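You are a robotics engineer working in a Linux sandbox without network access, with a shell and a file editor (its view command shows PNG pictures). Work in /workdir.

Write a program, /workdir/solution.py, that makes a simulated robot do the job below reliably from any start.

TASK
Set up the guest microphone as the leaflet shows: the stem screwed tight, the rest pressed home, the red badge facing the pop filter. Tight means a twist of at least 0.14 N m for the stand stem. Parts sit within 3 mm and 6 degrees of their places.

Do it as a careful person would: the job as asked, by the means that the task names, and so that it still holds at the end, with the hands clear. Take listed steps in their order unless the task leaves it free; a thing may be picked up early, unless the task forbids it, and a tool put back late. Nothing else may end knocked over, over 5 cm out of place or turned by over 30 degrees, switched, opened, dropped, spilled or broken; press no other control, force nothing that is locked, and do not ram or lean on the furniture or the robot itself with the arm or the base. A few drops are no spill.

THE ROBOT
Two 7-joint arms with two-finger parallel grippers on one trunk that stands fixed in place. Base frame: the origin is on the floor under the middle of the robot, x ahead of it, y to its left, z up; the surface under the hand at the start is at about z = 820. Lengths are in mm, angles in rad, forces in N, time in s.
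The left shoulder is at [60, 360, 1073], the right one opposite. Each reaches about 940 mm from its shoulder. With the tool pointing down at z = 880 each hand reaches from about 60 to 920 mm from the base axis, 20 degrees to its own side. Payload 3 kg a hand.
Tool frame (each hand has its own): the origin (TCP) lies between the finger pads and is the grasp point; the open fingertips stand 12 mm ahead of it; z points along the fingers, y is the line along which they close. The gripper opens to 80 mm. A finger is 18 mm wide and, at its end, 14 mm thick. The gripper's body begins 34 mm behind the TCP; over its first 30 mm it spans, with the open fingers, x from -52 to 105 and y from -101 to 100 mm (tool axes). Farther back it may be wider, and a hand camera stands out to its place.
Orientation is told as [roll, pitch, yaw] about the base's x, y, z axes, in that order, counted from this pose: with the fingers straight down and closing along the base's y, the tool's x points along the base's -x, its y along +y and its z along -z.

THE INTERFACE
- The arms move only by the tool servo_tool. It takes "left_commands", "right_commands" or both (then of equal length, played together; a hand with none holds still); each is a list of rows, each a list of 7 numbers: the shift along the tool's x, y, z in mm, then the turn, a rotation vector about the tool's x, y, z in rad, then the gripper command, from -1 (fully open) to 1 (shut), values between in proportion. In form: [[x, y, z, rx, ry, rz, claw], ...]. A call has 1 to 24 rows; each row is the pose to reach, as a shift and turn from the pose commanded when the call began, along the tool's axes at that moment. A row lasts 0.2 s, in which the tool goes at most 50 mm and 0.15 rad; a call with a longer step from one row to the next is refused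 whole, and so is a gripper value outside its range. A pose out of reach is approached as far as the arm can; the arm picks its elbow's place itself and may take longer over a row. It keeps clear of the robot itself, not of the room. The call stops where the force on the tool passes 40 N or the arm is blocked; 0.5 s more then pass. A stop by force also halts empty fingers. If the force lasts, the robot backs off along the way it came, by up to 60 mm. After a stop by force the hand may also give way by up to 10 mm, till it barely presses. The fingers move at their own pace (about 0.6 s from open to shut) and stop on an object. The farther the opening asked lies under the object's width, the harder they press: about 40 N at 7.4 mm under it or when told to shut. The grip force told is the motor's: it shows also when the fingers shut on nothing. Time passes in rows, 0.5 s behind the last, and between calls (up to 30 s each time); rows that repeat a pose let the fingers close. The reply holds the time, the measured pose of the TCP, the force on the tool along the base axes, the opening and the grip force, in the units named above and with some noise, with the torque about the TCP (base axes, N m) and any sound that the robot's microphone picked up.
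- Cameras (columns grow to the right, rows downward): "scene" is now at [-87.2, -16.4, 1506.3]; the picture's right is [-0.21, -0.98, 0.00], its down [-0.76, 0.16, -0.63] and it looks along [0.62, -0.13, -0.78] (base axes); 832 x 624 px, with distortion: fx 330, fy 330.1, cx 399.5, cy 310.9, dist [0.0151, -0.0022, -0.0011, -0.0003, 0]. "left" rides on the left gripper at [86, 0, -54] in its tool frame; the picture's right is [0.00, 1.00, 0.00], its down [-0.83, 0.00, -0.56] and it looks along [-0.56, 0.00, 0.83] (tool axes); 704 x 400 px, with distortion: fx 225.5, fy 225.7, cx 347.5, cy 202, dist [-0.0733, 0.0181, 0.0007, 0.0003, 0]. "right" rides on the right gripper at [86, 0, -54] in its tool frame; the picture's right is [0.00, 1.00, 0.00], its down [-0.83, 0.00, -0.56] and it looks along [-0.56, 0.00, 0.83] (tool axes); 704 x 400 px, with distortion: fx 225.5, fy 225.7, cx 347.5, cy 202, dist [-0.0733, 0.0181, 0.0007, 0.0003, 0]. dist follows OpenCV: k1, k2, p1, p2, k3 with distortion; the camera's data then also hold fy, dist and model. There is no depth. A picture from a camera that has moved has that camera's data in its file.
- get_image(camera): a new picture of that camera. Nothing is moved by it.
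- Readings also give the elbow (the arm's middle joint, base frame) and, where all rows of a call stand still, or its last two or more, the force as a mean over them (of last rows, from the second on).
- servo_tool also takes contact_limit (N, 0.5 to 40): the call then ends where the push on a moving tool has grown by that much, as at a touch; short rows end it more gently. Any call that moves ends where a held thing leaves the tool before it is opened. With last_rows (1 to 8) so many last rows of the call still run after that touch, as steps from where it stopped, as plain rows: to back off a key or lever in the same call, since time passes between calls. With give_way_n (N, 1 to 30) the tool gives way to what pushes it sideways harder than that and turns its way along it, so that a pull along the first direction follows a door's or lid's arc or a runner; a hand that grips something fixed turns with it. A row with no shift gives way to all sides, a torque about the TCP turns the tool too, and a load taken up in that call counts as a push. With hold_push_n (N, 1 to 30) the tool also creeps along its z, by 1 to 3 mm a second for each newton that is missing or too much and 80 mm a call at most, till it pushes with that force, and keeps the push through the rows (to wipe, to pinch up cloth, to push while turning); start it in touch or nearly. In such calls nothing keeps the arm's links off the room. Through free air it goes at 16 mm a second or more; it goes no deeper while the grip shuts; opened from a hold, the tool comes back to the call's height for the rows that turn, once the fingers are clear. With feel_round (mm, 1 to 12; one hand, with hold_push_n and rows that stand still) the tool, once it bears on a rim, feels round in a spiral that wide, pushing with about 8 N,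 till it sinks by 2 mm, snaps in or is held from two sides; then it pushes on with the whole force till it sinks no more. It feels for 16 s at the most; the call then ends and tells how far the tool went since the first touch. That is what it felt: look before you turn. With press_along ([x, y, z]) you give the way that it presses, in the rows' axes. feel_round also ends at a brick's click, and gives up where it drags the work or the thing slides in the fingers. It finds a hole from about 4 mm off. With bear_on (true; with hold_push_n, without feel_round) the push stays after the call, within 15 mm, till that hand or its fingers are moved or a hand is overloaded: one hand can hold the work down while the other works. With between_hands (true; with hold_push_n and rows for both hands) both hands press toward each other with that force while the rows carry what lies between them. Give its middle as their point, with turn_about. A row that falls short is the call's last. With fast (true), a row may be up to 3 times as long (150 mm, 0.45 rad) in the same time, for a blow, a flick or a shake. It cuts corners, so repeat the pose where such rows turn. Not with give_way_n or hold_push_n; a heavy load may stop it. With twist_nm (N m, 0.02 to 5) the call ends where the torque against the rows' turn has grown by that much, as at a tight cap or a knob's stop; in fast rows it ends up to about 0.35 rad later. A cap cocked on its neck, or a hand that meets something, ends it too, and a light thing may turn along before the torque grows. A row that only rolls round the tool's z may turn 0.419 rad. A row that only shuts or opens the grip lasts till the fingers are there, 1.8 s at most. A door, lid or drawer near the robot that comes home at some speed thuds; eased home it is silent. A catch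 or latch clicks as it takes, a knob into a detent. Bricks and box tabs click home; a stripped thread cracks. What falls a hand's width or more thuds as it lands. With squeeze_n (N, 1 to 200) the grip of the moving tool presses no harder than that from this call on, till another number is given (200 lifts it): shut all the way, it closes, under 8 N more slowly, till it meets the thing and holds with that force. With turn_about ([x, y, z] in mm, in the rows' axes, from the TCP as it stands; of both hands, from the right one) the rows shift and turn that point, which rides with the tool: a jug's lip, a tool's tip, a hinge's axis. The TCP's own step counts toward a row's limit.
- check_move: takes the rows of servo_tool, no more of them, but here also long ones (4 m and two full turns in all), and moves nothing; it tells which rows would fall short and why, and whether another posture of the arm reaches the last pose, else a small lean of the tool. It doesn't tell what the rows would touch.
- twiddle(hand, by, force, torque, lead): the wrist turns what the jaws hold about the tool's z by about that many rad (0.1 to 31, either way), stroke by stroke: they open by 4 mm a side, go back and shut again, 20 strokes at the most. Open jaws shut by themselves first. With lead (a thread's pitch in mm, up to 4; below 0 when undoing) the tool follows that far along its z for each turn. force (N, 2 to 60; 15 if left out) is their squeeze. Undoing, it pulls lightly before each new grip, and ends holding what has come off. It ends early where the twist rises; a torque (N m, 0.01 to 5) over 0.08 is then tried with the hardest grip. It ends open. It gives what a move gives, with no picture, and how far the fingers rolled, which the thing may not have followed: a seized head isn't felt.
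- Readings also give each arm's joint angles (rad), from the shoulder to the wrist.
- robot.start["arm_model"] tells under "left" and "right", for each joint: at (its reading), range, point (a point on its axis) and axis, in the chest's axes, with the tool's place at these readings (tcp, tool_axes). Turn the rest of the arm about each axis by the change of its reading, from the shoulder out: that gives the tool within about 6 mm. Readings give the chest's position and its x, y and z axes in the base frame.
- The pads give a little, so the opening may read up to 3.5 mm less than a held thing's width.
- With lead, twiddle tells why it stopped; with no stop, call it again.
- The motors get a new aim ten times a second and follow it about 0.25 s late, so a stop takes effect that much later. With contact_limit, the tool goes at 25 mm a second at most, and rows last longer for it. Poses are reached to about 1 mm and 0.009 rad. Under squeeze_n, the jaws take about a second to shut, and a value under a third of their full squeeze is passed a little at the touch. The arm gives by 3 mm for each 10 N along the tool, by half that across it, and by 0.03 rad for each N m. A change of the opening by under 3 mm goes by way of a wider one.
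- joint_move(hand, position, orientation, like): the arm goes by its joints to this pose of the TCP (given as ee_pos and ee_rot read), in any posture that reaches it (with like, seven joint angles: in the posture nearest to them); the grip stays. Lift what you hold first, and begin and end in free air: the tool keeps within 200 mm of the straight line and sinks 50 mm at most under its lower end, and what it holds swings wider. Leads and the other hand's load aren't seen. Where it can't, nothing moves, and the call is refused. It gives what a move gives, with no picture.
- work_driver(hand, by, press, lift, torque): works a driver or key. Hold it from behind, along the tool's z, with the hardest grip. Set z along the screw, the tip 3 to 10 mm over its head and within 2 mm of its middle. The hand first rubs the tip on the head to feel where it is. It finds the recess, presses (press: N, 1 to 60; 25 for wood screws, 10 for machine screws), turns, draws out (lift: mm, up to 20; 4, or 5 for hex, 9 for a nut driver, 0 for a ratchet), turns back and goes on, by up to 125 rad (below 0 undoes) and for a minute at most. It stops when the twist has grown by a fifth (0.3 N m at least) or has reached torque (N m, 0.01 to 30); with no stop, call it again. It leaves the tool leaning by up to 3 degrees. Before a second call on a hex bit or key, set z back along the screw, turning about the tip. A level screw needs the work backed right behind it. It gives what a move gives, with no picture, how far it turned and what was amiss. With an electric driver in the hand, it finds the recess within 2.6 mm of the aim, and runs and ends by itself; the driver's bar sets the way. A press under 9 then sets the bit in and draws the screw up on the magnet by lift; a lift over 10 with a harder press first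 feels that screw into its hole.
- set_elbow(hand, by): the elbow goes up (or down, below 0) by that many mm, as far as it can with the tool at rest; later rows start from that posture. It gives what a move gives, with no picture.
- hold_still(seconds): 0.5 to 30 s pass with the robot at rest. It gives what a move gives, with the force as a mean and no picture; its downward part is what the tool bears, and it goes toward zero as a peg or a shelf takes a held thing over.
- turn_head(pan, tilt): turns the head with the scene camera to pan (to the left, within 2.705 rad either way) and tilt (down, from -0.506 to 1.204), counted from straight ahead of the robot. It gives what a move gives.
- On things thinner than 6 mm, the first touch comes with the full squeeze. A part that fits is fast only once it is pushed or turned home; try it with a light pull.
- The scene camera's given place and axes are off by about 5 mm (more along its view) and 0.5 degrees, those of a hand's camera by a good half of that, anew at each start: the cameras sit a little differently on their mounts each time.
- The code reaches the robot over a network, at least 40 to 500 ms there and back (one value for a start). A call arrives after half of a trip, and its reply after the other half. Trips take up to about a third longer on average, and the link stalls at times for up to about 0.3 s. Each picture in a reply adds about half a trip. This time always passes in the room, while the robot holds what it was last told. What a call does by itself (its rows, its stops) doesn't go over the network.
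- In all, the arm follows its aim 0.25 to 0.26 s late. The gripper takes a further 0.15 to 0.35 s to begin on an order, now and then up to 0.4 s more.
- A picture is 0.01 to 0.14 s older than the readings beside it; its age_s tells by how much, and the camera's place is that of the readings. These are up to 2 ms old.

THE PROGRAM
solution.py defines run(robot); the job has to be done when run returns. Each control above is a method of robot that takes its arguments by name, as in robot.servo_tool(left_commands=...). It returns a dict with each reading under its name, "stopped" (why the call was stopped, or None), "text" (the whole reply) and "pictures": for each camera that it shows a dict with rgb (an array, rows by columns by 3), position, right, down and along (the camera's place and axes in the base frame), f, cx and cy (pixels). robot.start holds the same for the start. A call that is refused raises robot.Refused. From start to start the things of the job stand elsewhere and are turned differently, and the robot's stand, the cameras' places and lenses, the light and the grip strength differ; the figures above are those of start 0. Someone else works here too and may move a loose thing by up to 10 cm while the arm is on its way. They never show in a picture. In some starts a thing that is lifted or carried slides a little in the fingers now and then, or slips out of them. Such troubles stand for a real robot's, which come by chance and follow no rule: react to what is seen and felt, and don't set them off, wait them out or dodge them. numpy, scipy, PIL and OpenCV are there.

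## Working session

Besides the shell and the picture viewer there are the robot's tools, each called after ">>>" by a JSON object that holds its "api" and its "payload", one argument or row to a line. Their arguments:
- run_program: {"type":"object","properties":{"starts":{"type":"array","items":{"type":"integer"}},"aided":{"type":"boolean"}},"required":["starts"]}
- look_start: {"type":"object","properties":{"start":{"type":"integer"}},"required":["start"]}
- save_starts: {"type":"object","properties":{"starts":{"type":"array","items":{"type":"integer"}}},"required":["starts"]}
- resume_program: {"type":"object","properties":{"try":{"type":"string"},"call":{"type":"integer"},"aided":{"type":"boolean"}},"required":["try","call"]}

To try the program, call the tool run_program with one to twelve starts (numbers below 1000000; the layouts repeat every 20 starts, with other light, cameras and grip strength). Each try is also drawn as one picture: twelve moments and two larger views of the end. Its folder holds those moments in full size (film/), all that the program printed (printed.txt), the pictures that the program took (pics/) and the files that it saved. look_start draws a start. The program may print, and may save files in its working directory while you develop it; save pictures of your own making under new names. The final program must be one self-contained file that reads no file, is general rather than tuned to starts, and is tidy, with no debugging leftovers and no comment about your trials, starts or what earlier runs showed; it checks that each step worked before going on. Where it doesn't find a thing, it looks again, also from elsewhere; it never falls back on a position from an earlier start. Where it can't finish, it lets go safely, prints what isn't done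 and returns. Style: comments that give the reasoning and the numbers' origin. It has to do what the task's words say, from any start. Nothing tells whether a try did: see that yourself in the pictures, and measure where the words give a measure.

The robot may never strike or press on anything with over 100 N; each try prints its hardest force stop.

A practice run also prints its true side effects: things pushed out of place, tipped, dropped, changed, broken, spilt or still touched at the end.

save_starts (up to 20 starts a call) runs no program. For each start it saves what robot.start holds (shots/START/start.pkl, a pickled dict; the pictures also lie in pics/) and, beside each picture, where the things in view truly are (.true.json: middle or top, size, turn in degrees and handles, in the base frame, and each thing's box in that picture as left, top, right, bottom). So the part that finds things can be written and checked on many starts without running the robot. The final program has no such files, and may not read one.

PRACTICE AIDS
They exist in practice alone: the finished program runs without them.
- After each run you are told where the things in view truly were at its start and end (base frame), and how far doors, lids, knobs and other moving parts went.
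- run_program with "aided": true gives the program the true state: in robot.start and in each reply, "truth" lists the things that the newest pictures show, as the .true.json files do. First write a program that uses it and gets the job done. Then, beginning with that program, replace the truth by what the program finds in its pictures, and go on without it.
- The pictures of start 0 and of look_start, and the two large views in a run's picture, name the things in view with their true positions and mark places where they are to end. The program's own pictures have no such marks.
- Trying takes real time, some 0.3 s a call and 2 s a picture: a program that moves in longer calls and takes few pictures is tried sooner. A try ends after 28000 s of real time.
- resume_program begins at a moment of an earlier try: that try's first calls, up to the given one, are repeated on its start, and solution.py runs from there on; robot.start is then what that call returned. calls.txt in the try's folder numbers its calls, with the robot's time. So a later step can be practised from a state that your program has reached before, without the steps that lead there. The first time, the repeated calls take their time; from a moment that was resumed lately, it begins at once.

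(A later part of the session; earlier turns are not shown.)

```bash
cd /workdir && wc -l src/*.py dev/tail.py && cat src/a_geometry.py src/b_vision.py
```

```text
  168 src/a_geometry.py
  294 src/b_vision.py
  104 src/c_arm.py
  137 src/d_bench.py
  305 src/e_job.py
   65 dev/tail.py
 1073 total
"""Set up the guest microphone as its leaflet shows.

The stem is screwed on the foot's stud, the shock mount pressed on the stem, the
microphone seated in the mount with its badge toward the foot's side socket, the
foam hood pressed on the microphone and the pop filter pressed into the socket.

Parts are found by matching solid models against pictures from the hand cameras.
A held part is measured again just over its seat, because it may have slid.
Lengths are in mm, angles in rad, forces in N, all in the base frame unless said.
"""
import itertools
import math

import cv2
import numpy as np
from scipy.spatial import ConvexHull, cKDTree
from scipy.spatial.transform import Rotation

TABLE = 820.0                       # height of the work surface, as the task gives it
X, Y, Z = np.eye(3)
TOOL_DOWN = np.diag([-1.0, 1.0, -1.0])   # the tool's axes at roll = pitch = yaw = 0


class Trouble(Exception):
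    """A step went wrong in a way that a new look and a new attempt may mend."""


# ---------------------------------------------------------------------- geometry

def rot(vector):
    return Rotation.from_rotvec(vector).as_matrix()


def rotvec(matrix):
    return Rotation.from_matrix(matrix).as_rotvec()


def wrap(angle):
    return (angle + math.pi) % math.tau - math.pi


def azimuth(v):
    return math.atan2(v[1], v[0])


class Pose:
    """A place p and axes R (as columns). a @ b is b, given in a's frame."""

    def __init__(self, p=(0, 0, 0), R=np.eye(3)):
        self.p, self.R = np.array(p, float), R

    def __matmul__(self, other):
        return Pose(self.p + self.R @ other.p, self.R @ other.R)

    def __call__(self, points):
        return np.asarray(points) @ self.R.T + self.p

    def inverse(self):
        return Pose(-self.p @ self.R, self.R.T)

    def shifted(self, by):
        return Pose(self.p + by, self.R)

    def turned(self, by, about):
        """Turned by a rotation vector about a point."""
        return Pose(about, rot(by)) @ self.shifted(-about)

    @property
    def tilt(self):
        return math.acos(np.clip(self.R[2, 2], -1, 1))


def pointing_down(p, yaw):
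    return Pose(p, rot(Z * yaw) @ TOOL_DOWN)


def box(x, y, z):
    return np.array([[a, b, c] for a in x for b in y for c in z], float)


def lathe(*profile):
    """Points on a solid of revolution about z, from its (radius, height) corners."""
    rings = [profile[0]]
    for a, b in zip(profile, profile[1:]):
        rings += list(np.linspace(a, b, math.ceil(math.dist(a, b) / 15) + 1)[1:])
    turn = np.linspace(0, math.tau, 60, endpoint=False)
    return np.vstack([np.c_[r * np.cos(turn), r * np.sin(turn), 0 * turn + z] for r, z in rings])


# ------------------------------------------------------------------------- parts

class Part:
    """A rigid thing made of convex pieces, each with a colour. z is its own axis."""

    def __init__(self, name, pieces, details=(), rests=(), seat=None, entry=0, grip=0, width=0,
                 symmetry=0, lathed=True):
        self.name = name
        self.pieces = [cloud for _, cloud in pieces]
        self.details = list(details)    # outlines that are seen in front of the part's own body
        self.rests = rests              # tilts of its axis at which it can rest on a table
        self.seat = seat                # where it belongs, in the foot's frame
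        self.entry = entry              # how far over that seat it first meets the stand
        self.grip, self.width = grip, width     # height and width at which it is held
        self.symmetry = symmetry        # how many spins about its axis are right there; 0 for all
        self.lathed = lathed            # its outline is the same however it is spun
        self.pose = None                # None while its place is unknown
        self.cloud = np.vstack(self.pieces + self.details)[::3]
        self.middle = (self.cloud.min(0) + self.cloud.max(0)) / 2
        self.planes = [np.unique(ConvexHull(cloud).equations.round(4), axis=0) for cloud in self.pieces]

        # Probes for the colour match: well inside each coloured piece, and in the air round the part.
        random = np.random.default_rng(0)
        self.core = []
        for (colour, cloud), planes in zip(pieces, self.planes):
            if colour:
                trial = random.uniform(cloud.min(0), cloud.max(0), (200, 3))
                self.core.append((colour, trial[(trial @ planes[:, :3].T + planes[:, 3]).max(1) < -2][:50]))
        trial = random.uniform(self.cloud.min(0) - 14, self.cloud.max(0) + 14, (3000, 3))
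        self.shell = trial[np.abs(self.distance(trial) - 9) < 5]

    def distance(self, points):
        """Roughly how far points, given in the part's frame, lie outside it."""
        return np.min([(points @ planes[:, :3].T + planes[:, 3]).max(-1) for planes in self.planes], 0)

    @property
    def centre(self):
        return self.pose(self.middle)

    def misspin(self, spin):
        """How far a spin about its axis is from one that is right for its seat."""
        return abs(wrap(spin * self.symmetry)) / max(self.symmetry, 1)


SOCKET = np.array([56.0, 0, 0])     # the foot's x axis points at its side socket


def make_parts():
    """The kit, measured from pictures: the foot, then the parts in the leaflet's order."""
    flat = math.pi / 2
    disc = lathe((40, -7), (40, 7)) @ rot(Y * flat).T + Z * 168
    return [
        Part("foot", [("dark", lathe((72, 0), (72, 10.2), (67.3, 14), (15, 18)))],
             details=[lathe((9, 14), (9, 50)) + SOCKET, lathe((5.4, 50)) + SOCKET],
             rests=[0], lathed=False),
        Part("stem", [(None, lathe((12.4, 0), (12.4, 46.8))),
                      ("steel", lathe((9, 46.8), (9, 58))),
                      ("steel", lathe((6.1, 58), (6.1, 68.7), (4.6, 71)))],
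             rests=[0, flat], seat=Pose(Z * 26), entry=10, grip=38, width=24.5),
        # On its side the mount rests on its ring and either its neck or its cup.
        Part("shock mount", [(None, lathe((13.8, 0), (13.8, 17.2))),
                             ("black", lathe((21.9, 17.2), (21.9, 50))),
                             (None, lathe((28.7, 31), (28.7, 39)))],
             rests=[0, flat - 0.45, flat + 0.55, math.pi],
             seat=Pose(Z * 84), entry=13, grip=36, width=56.3),
        Part("microphone", [("beige", lathe((18, 0), (18, 75.3))),
                            (None, lathe((21.4, 75.3), (21.4, 78.3))),
                            ("steel", lathe((18.2, 78.3), (18.2, 122.3), (14.5, 127.5)))],
             rests=[0, flat], seat=Pose(Z * 104), entry=30, grip=100, width=36, symmetry=1),
        Part("foam hood", [("orange", lathe((27.2, 0), (27.2, 50.4), (23.8, 58.2), (15.9, 62)))],
             rests=[0, flat, math.pi], seat=Pose(Z * 182.5), entry=50, grip=38, width=54),
        # Peg, handle, rod and disc; the disc's normal is the part's x axis.
        Part("pop filter", [(None, lathe((4.5, 0), (4.5, 20))),
                            ("dark", lathe((6.35, 20), (6.35, 72))),
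                            (None, lathe((3, 72), (3, 129))),
                            ("dark", disc)],
             rests=[flat], seat=Pose(SOCKET + Z * 30), entry=20, grip=48, width=12.6,
             symmetry=2, lathed=False),
    ]


# ------------------------------------------------------------------------ seeing

# Colours as ranges of warmth, log(red / blue), and of log brightness, both counted from the
# table's wood in the same picture, which takes out the camera's cast and exposure.
COLOURS = {
    "wood": ((-0.13, 0.25), (-1.3, 0.6)),
    "dark": ((-0.9, -0.2), (-9, 0)),
    "black": ((-0.9, -0.1), (-9, -0.85)),
    "steel": ((-0.9, -0.12), (-0.9, 9)),
    "beige": ((-0.38, -0.06), (-0.75, 0.7)),
    "orange": ((0.45, 9), (-9, 9)),
}


def fingers(width):
    """Convex pieces of both fingers in the tool frame, a little oversize."""
    pad = box((-10.5, 10.5), (-0.5, 15), (-11, 13.5))
    shank = np.vstack([box((-10.5, 10.5), (3, 16), [-6]), box((-13, 13), (12, 34), [-40])])
    return [(piece + Y * width / 2) * (1, side, 1) for piece in (pad, shank) for side in (1, -1)]


def covers(hull, spots, margin):
    """Which spots lie inside a convex polygon that is grown by a margin."""
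    side = np.roll(hull, -1, 0) - hull
    side /= np.linalg.norm(side, axis=1)[:, None] + 1e-12
    normal = np.c_[side[:, 1], -side[:, 0]]
    return (spots @ normal.T - (hull * normal).sum(1) < margin).all(1)


def camera_pose(picture):
    axes = np.array([picture[axis] for axis in ("right", "down", "along")], float).T
    return Pose(picture["position"], rot(rotvec(axes)))


class View:
    """One picture. A hand camera's place is worked out from the tool's, which is read exactly."""

    def __init__(self, picture, arm=None):
        self.lens, self.arm = picture, arm
        self.image = cv2.GaussianBlur(picture["rgb"].astype(np.float32), (0, 0), 0.7)
        self.open = np.zeros(self.image.shape[:2], np.uint8)    # pixels that show the room
        self.open[4:-4, 4:-4] = 1
        if arm:
            self.tool = arm.pose
            self.open[358:] = 0                                 # the gripper's body
            for piece in fingers(arm.width):
                corners = self.project(self.tool(piece)).astype(np.int32)
                cv2.fillConvexPoly(self.open, cv2.convexHull(corners), 0)
        log = np.log(self.image + 6)
        warmth, light = log[..., 0] - log[..., 2], log.mean(2)
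        # Wood is the commonest colour that is clearly warmer than the picture's greys.
        lit = warmth[light > 3.3]
        counts, bins = np.histogram(lit, 35, (0.25, 0.95))
        counts = np.convolve(counts, [1, 2, 3, 2, 1], "same") * (bins[1:] - np.percentile(lit, 8) - 0.2).clip(0, 0.2)
        wood = np.abs(warmth - bins[counts.argmax()] - 0.01) < 0.06
        warmth, light = warmth - np.median(warmth[wood]), light - np.percentile(light[wood], 60)
        self.masks = {name: ((w[0] < warmth) & (warmth < w[1]) & (b[0] < light) & (light < b[1])
                             ).astype(np.uint8) for name, (w, b) in COLOURS.items()}
        # About 0.75 on the badge and 0 on grey, beige, wood and orange.
        self.redness = log[..., 0] - 2 * log[..., 1] + log[..., 2]

    @property
    def camera(self):
        return self.tool @ self.arm.camera if self.arm else camera_pose(self.lens)

    def scale(self, point):
        """Pixels per mm at a point."""
        return self.lens["f"] / np.linalg.norm(point - self.camera.p)

    def flatten(self, points):
        """Base-frame points on the ideal image plane, one unit before the camera."""
        local = self.camera.inverse()(points)
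        return local[..., :2] / np.maximum(local[..., 2:], 1.0)

    def project(self, points):
        k1, k2, p1, p2, k3 = self.lens["dist"]
        x, y = np.moveaxis(np.clip(self.flatten(points), -3, 3), -1, 0)
        r2 = x * x + y * y
        gain = 1 + r2 * (k1 + r2 * (k2 + r2 * k3))
        u = x * gain + 2 * p1 * x * y + p2 * (r2 + 2 * x * x)
        v = y * gain + 2 * p2 * x * y + p1 * (r2 + 2 * y * y)
        return np.stack([u * self.lens["f"] + self.lens["cx"], v * self.lens["fy"] + self.lens["cy"]], -1)

    def pixels(self, points):
        """Row and column indices of points; those outside land on the closed border."""
        spot = np.rint(self.project(points)).astype(np.int32)
        rows, columns = self.open.shape
        return spot[..., 1].clip(0, rows - 1), spot[..., 0].clip(0, columns - 1)

    def hull(self, points):
        """Indices of the points on a convex piece's outline, in order, and their flat places."""
        flat = self.flatten(points)
        order = cv2.convexHull(flat.astype(np.float32) * 1000, returnPoints=False).ravel()
        return order, flat[order]

    def outline(self, part, others):
        """Points about 3 pixels apart on the visible outline of a part, with outward normals."""
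        clouds = [part.pose(cloud) for cloud in part.pieces + part.details]
        hulls = [self.hull(cloud) for cloud in clouds]
        eye = self.camera.p
        front = [self.hull(other.pose(cloud))[1] for other in others for cloud in other.pieces
                 if other is not part and np.linalg.norm(other.pose(cloud.mean(0)) - eye)
                 < np.linalg.norm(part.centre - eye)]
        points, normals, owners = [], [], []
        for k, (cloud, (order, _)) in enumerate(zip(clouds, hulls)):
            ring = cloud[np.r_[order, order[0]]]
            length = np.r_[0, np.linalg.norm(np.diff(self.project(ring), axis=0), axis=1).cumsum()]
            at = np.linspace(0, length[-1], int(np.clip(length[-1] / 3, 8, 200)), endpoint=False)
            here, ahead = (np.array([np.interp(at + d, length, c) for c in ring.T]).T for d in (0, 0.3))
            along = self.project(ahead) - self.project(here)
            along /= np.linalg.norm(along, axis=1)[:, None] + 1e-9
            own = [h for j, (_, h) in enumerate(hulls) if j != k and k < len(part.pieces)]
            seen, flat = self.open[self.pixels(here)] > 0, self.flatten(here)
            for hull in own + front:
                seen &= ~covers(hull, flat, 0.006)
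            points.append(here[seen])
            normals.append(np.c_[along[:, 1], -along[:, 0]][seen])
            owners += [k] * seen.sum()
        return np.vstack(points), np.vstack(normals), np.array(owners, int)

    def edges(self, points, normals, reach):
        """Offset in pixels and weight of the clearest edge within reach along each normal."""
        steps = np.arange(-reach - 1, reach + 1.1, 0.5)
        line = self.project(points)[:, None] + normals[:, None] * steps[:, None]
        profile = 0
        for aside in (-1.2, 0, 1.2):
            where = (line + aside * normals[:, None, ::-1] * (1, -1)).astype(np.float32)
            profile = profile + cv2.remap(self.image, where, None, cv2.INTER_LINEAR) / 3
        slope = np.linalg.norm(profile[:, 2:] - profile[:, :-2], axis=2)
        a, b, c, steps = slope[:, :-2], slope[:, 1:-1], slope[:, 2:], steps[2:-2]
        peaks = b * ((b >= a) & (b >= c))
        best = (peaks * np.exp(-(steps / reach) ** 2)).argmax(1)
        a, b, c, strength = (v[np.arange(len(best)), best] for v in (a, b, c, peaks))
        offset = steps[best] + 0.25 * (a - c) / np.minimum(a - 2 * b + c, -1e-6)
        # Grain and noise make slopes of up to about 2.5 grey levels a pixel.
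        return offset.clip(-reach, reach), np.clip((strength - 2.5) / 6, 0, 1)


def support(part, views, others=()):
    """The share of a part's outline that lies on edges, as a geometric mean over its pieces."""
    tally = np.zeros((2, len(part.pieces + part.details)))
    for view in views:
        points, normals, owners = view.outline(part, others)
        if len(points):
            allowed = max(1.3, 0.8 * view.scale(part.centre))      # the models are good to 0.8 mm
            offset, weight = view.edges(points, normals, round(2.3 * allowed))
            np.add.at(tally[0], owners, 1)
            np.add.at(tally[1], owners, np.sqrt(weight) * np.exp(-(offset / allowed) ** 2))
    seen, on_edge = tally
    if seen.sum() < 20:
        return 0.0
    return math.exp(np.average(np.log((on_edge + 0.5) / (seen + 2)), weights=np.sqrt(seen)))


def refine(slack, views, others=(), reaches=(12, 8, 5, 3, 2, 1), calibrate=False):
    """Draw the outlines of parts onto the edges in the pictures (robust Gauss-Newton).

    slack maps each part to how far it may be off: three shifts and three turns. reaches are the
    distances at which edges are sought, round by round. With calibrate, the places of the hand
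    cameras on their tools are fitted as well.
    """
    arms = list(dict.fromkeys(view.arm for view in views)) if calibrate else []
    parts = list(slack)
    # The task gives the hand cameras' errors: about 3 mm and 0.3 degrees.
    stiffness = 1 / np.concatenate([slack[p] for p in parts] + [[3] * 3 + [0.006] * 3] * len(arms)) ** 2
    moved = np.zeros(len(stiffness))
    for reach in reaches:
        rows, found = [np.zeros((0, len(moved)))], [np.zeros((0, 3))]
        for view in views:
            for k, part in enumerate(parts):
                points, normals, _ = view.outline(part, others)
                if not len(points):
                    continue
                span = round(np.clip(reach * view.scale(part.centre), 2, 20))
                offset, weight = view.edges(points, normals, span)
                pull = np.array([((view.project(points + 0.1 * axis) - view.project(points))
                                  * normals).sum(1) / 0.1 for axis in (X, Y, Z)]).T
                row = np.zeros((len(points), len(moved)))
                lever, axis = np.cross(points - part.centre, pull), part.pose.R[:, 2]
                row[:, 6 * k:6 * k + 6] = np.c_[pull, lever - part.lathed * np.outer(lever @ axis, axis)]
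                if calibrate:
                    j, camera = 6 * (len(parts) + arms.index(view.arm)), view.camera
                    row[:, j:j + 6] = -np.c_[pull @ camera.R, np.cross(points - camera.p, pull) @ camera.R]
                rows.append(row)
                found.append(np.c_[offset, weight, 0 * offset + span])
        rows, (offsets, weights, spans) = np.vstack(rows), np.vstack(found).T
        step = np.zeros(len(moved))
        for _ in range(4):
            trust = weights / (1 + ((offsets - rows @ step) / (0.3 * spans)) ** 2)
            step = np.linalg.solve((rows.T * trust) @ rows + np.diag(stiffness),
                                   rows.T @ (trust * offsets) - stiffness * moved)
        moved += step
        for part, change in zip(parts, step.reshape(-1, 6)):
            part.pose = part.pose.turned(change[3:], part.centre).shifted(change[:3])
        for arm, change in zip(arms, step.reshape(-1, 6)[len(parts):]):
            arm.camera = arm.camera @ Pose(change[:3], rot(change[3:]))


def presence(part, view):
    """The share of a part's body in a picture that has the part's colours."""
    spots = [(colour, view.pixels(part.pose(probes))) for colour, probes in part.core]
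    seen = sum(int(view.open[at].sum()) for _, at in spots)
    return sum(int((view.masks[colour] & view.open)[at].sum()) for colour, at in spots) / max(seen, 10)


def badge_angle(mic, views):
    """The badge's angle about the microphone's own axis, or None if no picture shows it.

    The badge is a dot of 11 mm whose face lies 19.2 mm from the axis and 55 mm over the base.
    """
    angle, height = np.meshgrid(np.radians(np.arange(0, 360, 2)), np.arange(48, 63))
    outward = np.stack([np.cos(angle), np.sin(angle), 0 * angle], -1)
    points, pull = mic.pose(19.2 * outward + height[..., None] * Z), 0
    for view in views:
        facing = np.cos(angle - azimuth(mic.pose.inverse()(view.camera.p)))
        red = cv2.remap(view.redness, view.project(points).astype(np.float32), None, cv2.INTER_LINEAR)
        seen = (facing > 0.35) & (view.open[view.pixels(points)] > 0)
        if seen.any():
            weight = (red - np.median(red[seen]) - 0.15).clip(0, 0.2) / 0.2 * seen
            if weight.sum() > 15:       # the whole dot covers about 140 of these points
                pull += (weight * np.exp(1j * angle)).sum() * np.average(facing, weights=weight) ** 4
    return np.angle(pull) if pull else None


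def shades(part, pose, spots, margin):
    """Which spots on the table lie under a part, or within a margin of that."""
    hulls = [cv2.convexHull(pose(cloud)[:, :2].astype(np.float32))[:, 0] for cloud in part.pieces]
    return np.any([covers(hull, spots, margin) for hull in hulls], 0)


class Space:
    """What several pictures tell of each cell of a block of space over the table."""

    CELL = 4.0

    def __init__(self, views, low, high, height):
        self.origin = np.array([*low, TABLE])
        self.shape = tuple(self.index(np.array([*high, TABLE + height]) - self.origin))
        self.cells = self.origin + self.CELL * np.moveaxis(np.indices(self.shape, np.float32), 0, -1)
        seen = np.zeros(self.shape, np.uint8)
        votes = {name: np.zeros(self.shape, np.uint8) for name in COLOURS}
        for view in views:
            at = view.pixels(self.cells)
            seen += view.open[at]
            for name in COLOURS:
                votes[name] += (view.masks[name] & view.open)[at]
        # A cell inside a part has its colour in most pictures (other things may hide it in
        # some). A cell is empty if any picture shows the table's wood through it.
        self.share = {name: v / np.maximum(seen, min(2, len(views))).astype(np.float32)
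                      for name, v in votes.items()}
        self.empty = votes["wood"] > 0

    def index(self, offsets):
        return np.rint(offsets / self.CELL).astype(np.int32)

    def mean(self, grid, places, probes):
        """For each place, the mean of a grid at the probes round it."""
        cells = self.index(places - self.origin) + self.index(probes)[:, None]
        return grid.ravel()[np.ravel_multi_index(tuple(cells.T), self.shape, mode="clip")].mean(1)

    def far_edge(self, y):
        """The x up to which the table is bare, about a given y."""
        strip = np.abs(self.cells[0, :, 0, 1] - y) < 120
        return np.median((self.cells[:, strip, 0, 0] * self.empty[:, strip, 0]).max(0))

    def search(self, part, tilt, others, count):
        """The best few poses of a part resting at a tilt: its colours, with air round it."""
        taken = np.zeros_like(self.empty)
        for other in others:
            close = np.linalg.norm(self.cells[:, :, 0, :2] - other.centre[:2], axis=2) < 120
            taken[close] |= other.distance(other.pose.inverse()(self.cells[close])) < 6
        share = {colour: self.share[colour] * ~taken for colour, _ in part.core}
        turns = np.linspace(0, math.tau, 24, endpoint=False) if 0.1 < tilt < 3 else [0]
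        spots = self.cells[:, :, 0].reshape(-1, 3)[::1 if len(turns) == 1 else 3]
        likely = np.exp(-((spots - spots.mean(0)) ** 2).sum(1) / 600 ** 2)     # the middle goes first
        tried = []
        for turn in turns:
            R = rot(Z * turn) @ rot(Y * tilt)
            lift = -(part.cloud @ R[2]).min()
            places = spots - (R @ part.middle) * (1, 1, 0) + Z * lift
            scores = np.prod([self.mean(share[colour], places, probes @ R.T)
                              for colour, probes in part.core], 0) ** (1 / len(part.core)) * likely
            keep = np.argsort(-scores)[:4000]
            shell = part.shell @ R.T        # wood can only show low down and beside a part
            shell = shell[(np.abs(shell[:, 2] + lift - 25) < 25) & ~shades(part, Pose(R=R), shell[:, :2], 4)]
            scores = scores[keep] * self.mean(self.empty | taken, places[keep], shell[:150]) ** 2
            tried += [(scores[k], Pose(places[keep[k]], R)) for k in np.argsort(-scores)[:300]]
        best = []
        for _, pose in sorted(tried, key=lambda entry: -entry[0]):
            if len(best) < count and all(math.dist(pose.p, other.p) > 30 for other in best):
                best.append(pose)
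        return best
```

```bash
cd /workdir && cat src/c_arm.py src/d_bench.py dev/tail.py dev/build.sh
```

```text
# -------------------------------------------------------------------------- arms

class Arm:
    """One arm with its gripper and its camera. It keeps the latest readings."""

    ROLL = 2.55     # how far the last joint may be from the middle of its range, with a reserve

    def __init__(self, robot, name):
        self.robot, self.name = robot, name
        self.side = 1 if name == "left" else -1
        self.shoulder = np.array([60.0, 360 * self.side, 1073])
        self.claw = -1.0
        self.part = self.grasp = None       # what it holds, and that part's pose in the tool frame
        self.read(robot.start)
        self.camera = self.pose.inverse() @ camera_pose(robot.start["pictures"][name])

    def read(self, reply):
        turn = Rotation.from_euler("xyz", reply[f"{self.name}_ee_rot"]).as_matrix()
        self.pose = Pose(reply[f"{self.name}_ee_pos"], turn @ TOOL_DOWN)
        self.width = reply[f"{self.name}_grip_width"]
        self.squeeze = reply[f"{self.name}_gripper_force"]
        self.force = np.array(reply[f"{self.name}_ft_force"])
        self.wrist = reply[f"{self.name}_joint angles"][6] + math.pi / 4
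        if self.part:
            self.part.pose = self.pose @ self.grasp
        return reply

    def spare_reach(self, pose):
        """The wrist lies 210 mm behind the TCP and gets about 800 mm from the shoulder."""
        return 803 - np.linalg.norm(pose(-210 * Z) - self.shoulder)

    def turn_to(self, goal):
        """The lean and the roll that lead to a pose, and where they leave the last joint."""
        turn = self.pose.R.T @ goal.R
        roll = math.atan2(turn[1, 0] - turn[0, 1], turn[0, 0] + turn[1, 1])
        lean = rotvec(turn @ rot(-Z * roll))
        sweep = azimuth(goal.p - self.shoulder) - azimuth(self.pose.p - self.shoulder)
        ways = [roll, roll - math.tau, roll + math.tau] if abs(roll) > 0.5 else [roll]
        roll = min(ways, key=lambda way: abs(self.wrist - self.side * (way + sweep)))
        return lean, roll, self.wrist - self.side * (roll + sweep)

    def path(self, start, goal, step):
        """Poses on a straight line from a point to a goal, turning evenly from the present axes."""
        lean, roll, _ = self.turn_to(goal)
        count = math.ceil(max(1, math.dist(start, goal.p) / step, math.hypot(*lean, roll) / 0.14))
        return [Pose(start + (goal.p - start) * t, self.pose.R @ rot(lean * t) @ rot(Z * roll * t))
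                for t in np.arange(1, count + 1) / count]

    def rows(self, poses):
        steps = [self.pose.inverse() @ pose for pose in poses]
        return {f"{self.name}_commands": [[*map(float, [*s.p, *rotvec(s.R)]), self.claw] for s in steps]}

    def servo(self, poses, **options):
        reply = self.read(self.robot.servo_tool(**self.rows(poses), **options))
        # The pads give, so the opening may read 3.5 mm under a held thing's width.
        if self.part and (self.squeeze < 5 or abs(self.width - self.part.width) > 3.6):
            raise Trouble(f"the {self.part.name} is not firmly in the fingers")
        return reply

    def advance(self, goal, step, **options):
        """Go straight toward a pose; the last reply tells whether something stopped the tool."""
        for _ in range(10):
            poses = self.path(self.pose.p, goal, step)
            reply = self.servo(poses[:20], **options)
            if reply["stopped"] or len(poses) <= 20:
                break
        return reply

    def move(self, goal, step=40, **options):
        reply = self.advance(goal, step, **options)
        if reply["stopped"]:
            raise Trouble(f"the {self.name} hand was stopped on its way")

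    def settle(self, goal):
        """Take out the millimetre or so by which a move misses its goal."""
        for _ in range(3):
            miss = math.dist(self.pose.p, goal.p)
            if miss < 0.4 and np.linalg.norm(rotvec(self.pose.R.T @ goal.R)) < 0.005:
                return
            self.move(goal, 10)
        if math.dist(self.pose.p, goal.p) > 3:
            raise Trouble(f"the {self.name} hand does not reach its goal")

    def press(self, force, rows, **options):
        """Push straight down; the tool creeps till it bears with that force."""
        down = [float(c) for c in -self.pose.R[2]]
        return self.servo([self.pose] * rows, hold_push_n=force, press_along=down, **options)

    def open(self, width):
        """Set the jaws' opening; 0 shuts them."""
        self.part = None
        self.claw = float(1 - min(width, 80) / 40)
        self.servo([self.pose])

    def take(self, part):
        """Shut the jaws on a part, which they centre between them."""
        self.open(0)
        grasp = self.pose.inverse() @ part.pose
        self.part, self.grasp = part, grasp.shifted(-Y * grasp(Z * part.grip)[1])

    def look(self):
        return View(self.robot.get_image(camera=self.name)["pictures"][self.name], self)


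# --------------------------------------------------------------------- the bench

# How far a part's pose may be off (three shifts, three turns), by what carries the part.
ON_TABLE = np.array([6, 6, 0.3, 0.005, 0.005, 0.15])
ON_STAND = np.array([3, 3, 4, 0.05, 0.05, 0.15])
IN_HAND = np.array([1, 1, 2, 0.015, 0.015, 0.1])


class Bench:
    """What is known of the work place: where the parts are, and where the hands have room."""

    def __init__(self):
        self.parts = make_parts()
        self.foot = self.parts[0]
        self.home = []              # the parts that are fitted
        self.back = math.inf        # x of the leaflet's lower edge

    @property
    def known(self):
        return [part for part in self.parts if part.pose]

    def seat(self, part, spin=0.0, height=0.0):
        return self.foot.pose @ part.seat @ Pose(Z * height, rot(Z * spin))

    def offset(self, part):
        """A part's pose counted from its seat."""
        return self.seat(part).inverse() @ part.pose

    def slack(self, part):
        return ON_TABLE if part.pose(part.cloud)[:, 2].min() < TABLE + 3 else ON_STAND

    def refit(self, parts, views, reaches=(8, 5, 3, 2, 1), calibrate=False):
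        """Refine the poses of parts. What is fitted goes along with the foot."""
        refine({part: self.slack(part) for part in parts}, views, self.known, reaches, calibrate)
        for part in self.home:
            part.pose = self.seat(part)

    def choose(self, part, poses, views):
        """Give a part the best of some poses, if the pictures bear one out.

        Right poses have 50 to 90 % of their outline on edges, wrong ones under 45 %.
        """
        best = 0.45, None
        for part.pose in poses:
            refine({part: self.slack(part)}, views, self.known)
            best = max(best, (support(part, views, self.known), part.pose), key=lambda entry: entry[0])
            if best[0] > 0.66:
                break
        part.pose = best[1]

    def find_foot(self, views):
        """Find the foot and its socket, and calibrate the hand cameras on it."""
        foot, near = self.foot, self.foot.pose.p[:2]
        space = Space(views, near - 150, near + 150, 32)
        for pose in space.search(foot, 0, [], 3):
            foot.pose = Pose(pose.p, foot.pose.R)
            self.refit([foot], views, (12, 8, 5, 3), calibrate=True)
            fits = []
            for foot.pose in [foot.pose @ Pose(R=rot(Z * spin)) for spin in np.radians(range(0, 360, 3))]:
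                fits.append((support(foot, views, self.known), foot.pose))
            foot.pose = max(fits, key=lambda entry: entry[0])[1]
            self.refit([foot], views, (4, 2, 1, 1), calibrate=True)
            if support(foot, views, self.known) > 0.5:
                return
        foot.pose = None
        raise Trouble("the foot was not found")

    def find_parts(self, views):
        """Find the loose parts: where they were, upright elsewhere, or fallen over."""
        centre = self.foot.pose.p[:2]
        space = Space(views, centre - (200, 350), centre + (180, 430), 144)
        loose = [part for part in self.parts[1:] if part not in self.home]
        for part in loose:
            if part.pose:
                self.choose(part, [part.pose], views)
        # Plain, bulky things go first, so that they are not taken for the small shiny stem.
        for part in sorted(loose, key=lambda part: -part.width):
            if not part.pose:
                others = self.known
                self.choose(part, (pose for tilt in part.rests
                                   for pose in space.search(part, tilt, others, 5)), views)
        self.refit([self.foot] + [part for part in loose if part.pose], views, (4, 2, 1, 1), calibrate=True)
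        self.back = space.far_edge(centre[1])

    def clearance(self, arm, pose, ignore=None, loaded=True):
        """The least gap between the hand at a pose, with what it holds, and everything else."""
        things = np.vstack([part.pose(part.cloud) for part in self.known if part not in (arm.part, ignore)])
        jaw = max(arm.width, opening(ignore) if ignore else 0) / 2
        # The gripper's body as the task gives it, the wrist behind it, then pads and shanks.
        boxes = [box((-52, 105), (-101, 101), (-110, -34)), box((-55, 55), (-55, 55), (-300, -110))]
        boxes += [box((-12, 12), (side * jaw, side * (jaw + thick)), along)
                  for side in (1, -1) for thick, along in ((16, (-12, 13)), (32, (-34, -12)))]
        local, gaps = pose.inverse()(things), []
        for corners in boxes:
            outside = np.abs(local - corners.mean(0)) - np.ptp(corners, axis=0) / 2
            gaps.append((np.linalg.norm(outside.clip(0), axis=1) + outside.max(1).clip(None, 0)).min())
        points = pose(np.vstack(boxes[:2]))
        if arm.part and loaded:
            load = (pose @ arm.grasp)(arm.part.cloud)
            gaps.append(cKDTree(things).query(load)[0].min())
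            points = np.vstack([points, load])
        # The leaflet leans back by 28 degrees, and from z = 1280 up a shelf overhangs it.
        x, _, z = points.T
        wall = np.where(z > 1280, self.back + 15, self.back - 12 + (z - TABLE) / 2)
        return min(*gaps, (wall - x).min(), z.min() - TABLE)

    def merit(self, arm, pose, ignore=None):
        """How well a tool pose serves: room and reach first, then a camera that looks ahead."""
        shortfall = (min(0, arm.spare_reach(pose.shifted(Z * 60)))
                     + 100 * min(0, arm.ROLL - abs(arm.turn_to(pose)[2])))
        ahead = (pose @ arm.camera).R[0, 2]
        return min(self.clearance(arm, pose, ignore, loaded=False), 20) + 3 * shortfall + 8 * ahead

    def route(self, arm, goal):
        """Up, across and down: the lowest way that keeps 15 mm from everything."""
        best = 0, None
        for up, down in sorted(itertools.product(range(0, 300, 30), repeat=2), key=lambda h: 1.1 * h[0] + h[1]):
            start, end, least = arm.pose.shifted(Z * up), goal.shifted(Z * down), 15
            for pose in [start, end] + arm.path(start.p, end, 20):
                least = min(least, self.clearance(arm, pose), max(14 + arm.spare_reach(pose) / 5, 1)
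                            if arm.spare_reach(pose) < 0 else 15)
                if least <= best[0]:
                    break
            else:
                best = least, [start] * (up > 0) + [end] + [goal] * (down > 0)
                if least == 15:
                    break
        if not best[1]:
            raise Trouble(f"no free way for the {arm.name} hand")
        return best[1]


def opening(part):
    """The jaws' opening for going round a part."""
    return min(part.width + 28, 80)


# ================= development hooks (not in the final file) =================
import pickle, traceback, time as _time
np.set_printoptions(precision=1, suppress=True, linewidth=220)
_LOG=[]; _T={}; _OUT=open('trace.txt','w'); _NOW=[0.0]; _STACK=[]
_N={'foot':'microphone foot','stem':'stand stem','shock mount':'shock mount','microphone':'guest microphone','foam hood':'foam hood','pop filter':'pop filter'}
def _p(*a): print('%6.1f'%_NOW[0],' '*len(_STACK),*a,file=_OUT); _OUT.flush()
def _true(part):
    t=_T.get(_N[part.name]); return 'true %s yaw %s tilt %s z %s'%(t['centre'],t['yaw'],t['tilt'],t['foot_top_z']) if t else ''
class _Robot:
    def __init__(s,r): s._r=r; s.n=0
    def __getattr__(s,k):
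        f=getattr(s._r,k)
        if k in('start','Refused'): return f
        def g(**kw):
            r=f(**kw); s.n+=1; _NOW[0]=r.get('time',_NOW[0])
            for t in r.get('truth',[]): _T[t['name']]=t
            if k!='get_image':
                t=r['text'].split('\n'); ex=' '.join(l for l in t if not l.startswith(('left_','right_','chest','head','time','stops so far')) and 'joints allow' not in l)
                a='left' if 'left_commands' in kw or kw.get('hand')=='left' else 'right'
                o={q:v for q,v in kw.items() if not q.endswith('commands') and q not in('hand','press_along')}
                if ex.strip() or o: _p('#%d'%s.n,k,a,o,r.get(a+'_ee_pos'),'w',r.get(a+'_grip_width'),'g',r.get(a+'_gripper_force'),'F',r.get(a+'_ft_force'),'|',ex[:230].replace('the force on the tool changed by as much as was asked; the commanded pose now lies on the row\'s line, as far along as the tool got','touch'))
            return r
        return g
def _wrap(cls,name,after=None):
    f=getattr(cls,name)
    def g(self,*a,**k):
        _STACK.append(name); t0=_time.process_time()
        try: r=f(self,*a,**k)
        finally: _STACK.pop()
        _p(name,*[getattr(x,'name','') for x in a],'#%d'%_JOB[0].robot.n,'cpu %.1f'%(_time.process_time()-t0),after(self,r,*a) if after else '')
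        return r
    setattr(cls,name,g)
_JOB=[None]; _init=Job.__init__
def _i(self,robot): _init(self,robot); _JOB[0]=self
Job.__init__=_i
def _part(p):
    if not p.pose: return p.name+' NONE '+_true(p)
    return '%s at %s tilt %.1f spin %.1f %s'%(p.name,p.centre,math.degrees(p.pose.tilt),math.degrees(azimuth(p.pose.R[:,0])),_true(p))
def _off(j,p): o=j.bench.offset(p); return 'off %s tilt %.1f spin %.1f '%(o.p,math.degrees(o.tilt),math.degrees(azimuth(o.R[:,0])))
_look=Arm.look
def _l(self):
    v=_look(self); j=_JOB[0]; pic={k:x for k,x in v.lens.items() if k!='rgb'}; pic['png']=cv2.imencode('.png',v.lens['rgb'])[1]
    _LOG.append(dict(tag=' '.join(_STACK[-2:]),cam=self.name,pic=pic,p=self.pose.p,R=self.pose.R,width=self.width,truth=dict(_T),t=_NOW[0],camera=(self.camera.p,self.camera.R),
        parts=[p.pose and (p.pose.p,p.pose.R) for p in j.bench.parts],home=len(j.bench.home))); _p('look',len(_LOG)-1,self.name,self.pose.p)
    return v
Arm.look=_l
_wrap(Job,'survey',lambda j,r,*a:'back %.0f cams %s %s\n'%(j.bench.back-j.foot.pose.p[0],j.left.camera.p,j.right.camera.p)+'\n'.join('          '+_part(p) for p in j.bench.parts))
_wrap(Job,'track',lambda j,r,p,v:_part(p)+' sup %.2f pres %.2f'%(support(p,v[-1:],j.bench.known),presence(p,v[-1])))
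_wrap(Job,'pick',lambda j,r,p:'%s yaw %.0f w %.1f g %.0f clear %.0f'%(r.name,math.degrees(azimuth(-r.pose.R[:,0])),r.width,r.squeeze,j.bench.clearance(r,r.pose,loaded=False)))
_wrap(Job,'measure_held',lambda j,r,a:_off(j,a.part)+'in hand %s '%a.grasp(Z*a.part.grip)+_part(a.part))
_wrap(Job,'lower',lambda j,r,a:_off(j,a.part)+_true(a.part))
_wrap(Job,'press_home',lambda j,r,a:str(r)+' '+_off(j,a.part)+_true(a.part))
_wrap(Job,'start_thread',lambda j,r,a,f:str(r)+' '+_off(j,a.part)+_true(a.part))
_wrap(Job,'inspect',lambda j,r,a,p:str(r)+' '+_off(j,p)+_true(p)+' foot '+_true(j.foot))
for _n in('carry','screw','let_go'): _wrap(Job,_n)
_tr=Trouble.__init__
def _t(self,*a): Exception.__init__(self,*a); _p('TROUBLE',*a,'|',' ; '.join(p.name+' '+_true(p) for p in _JOB[0].bench.parts if p.name in a[0]))
Trouble.__init__=_t
_run=run
def run(robot):
    try: _run(_Robot(robot))
    except Exception: print(traceback.format_exc()[-700:])
    finally: pickle.dump(_LOG,open('log.pkl','wb'))
cd /workdir; cat src/*.py > dev/final.py; cp dev/final.py solution.py; [ "$1" = final ] || cat dev/tail.py >> solution.py; python3 -c "import solution" && wc -l solution.py; rm -rf __pycache__
```

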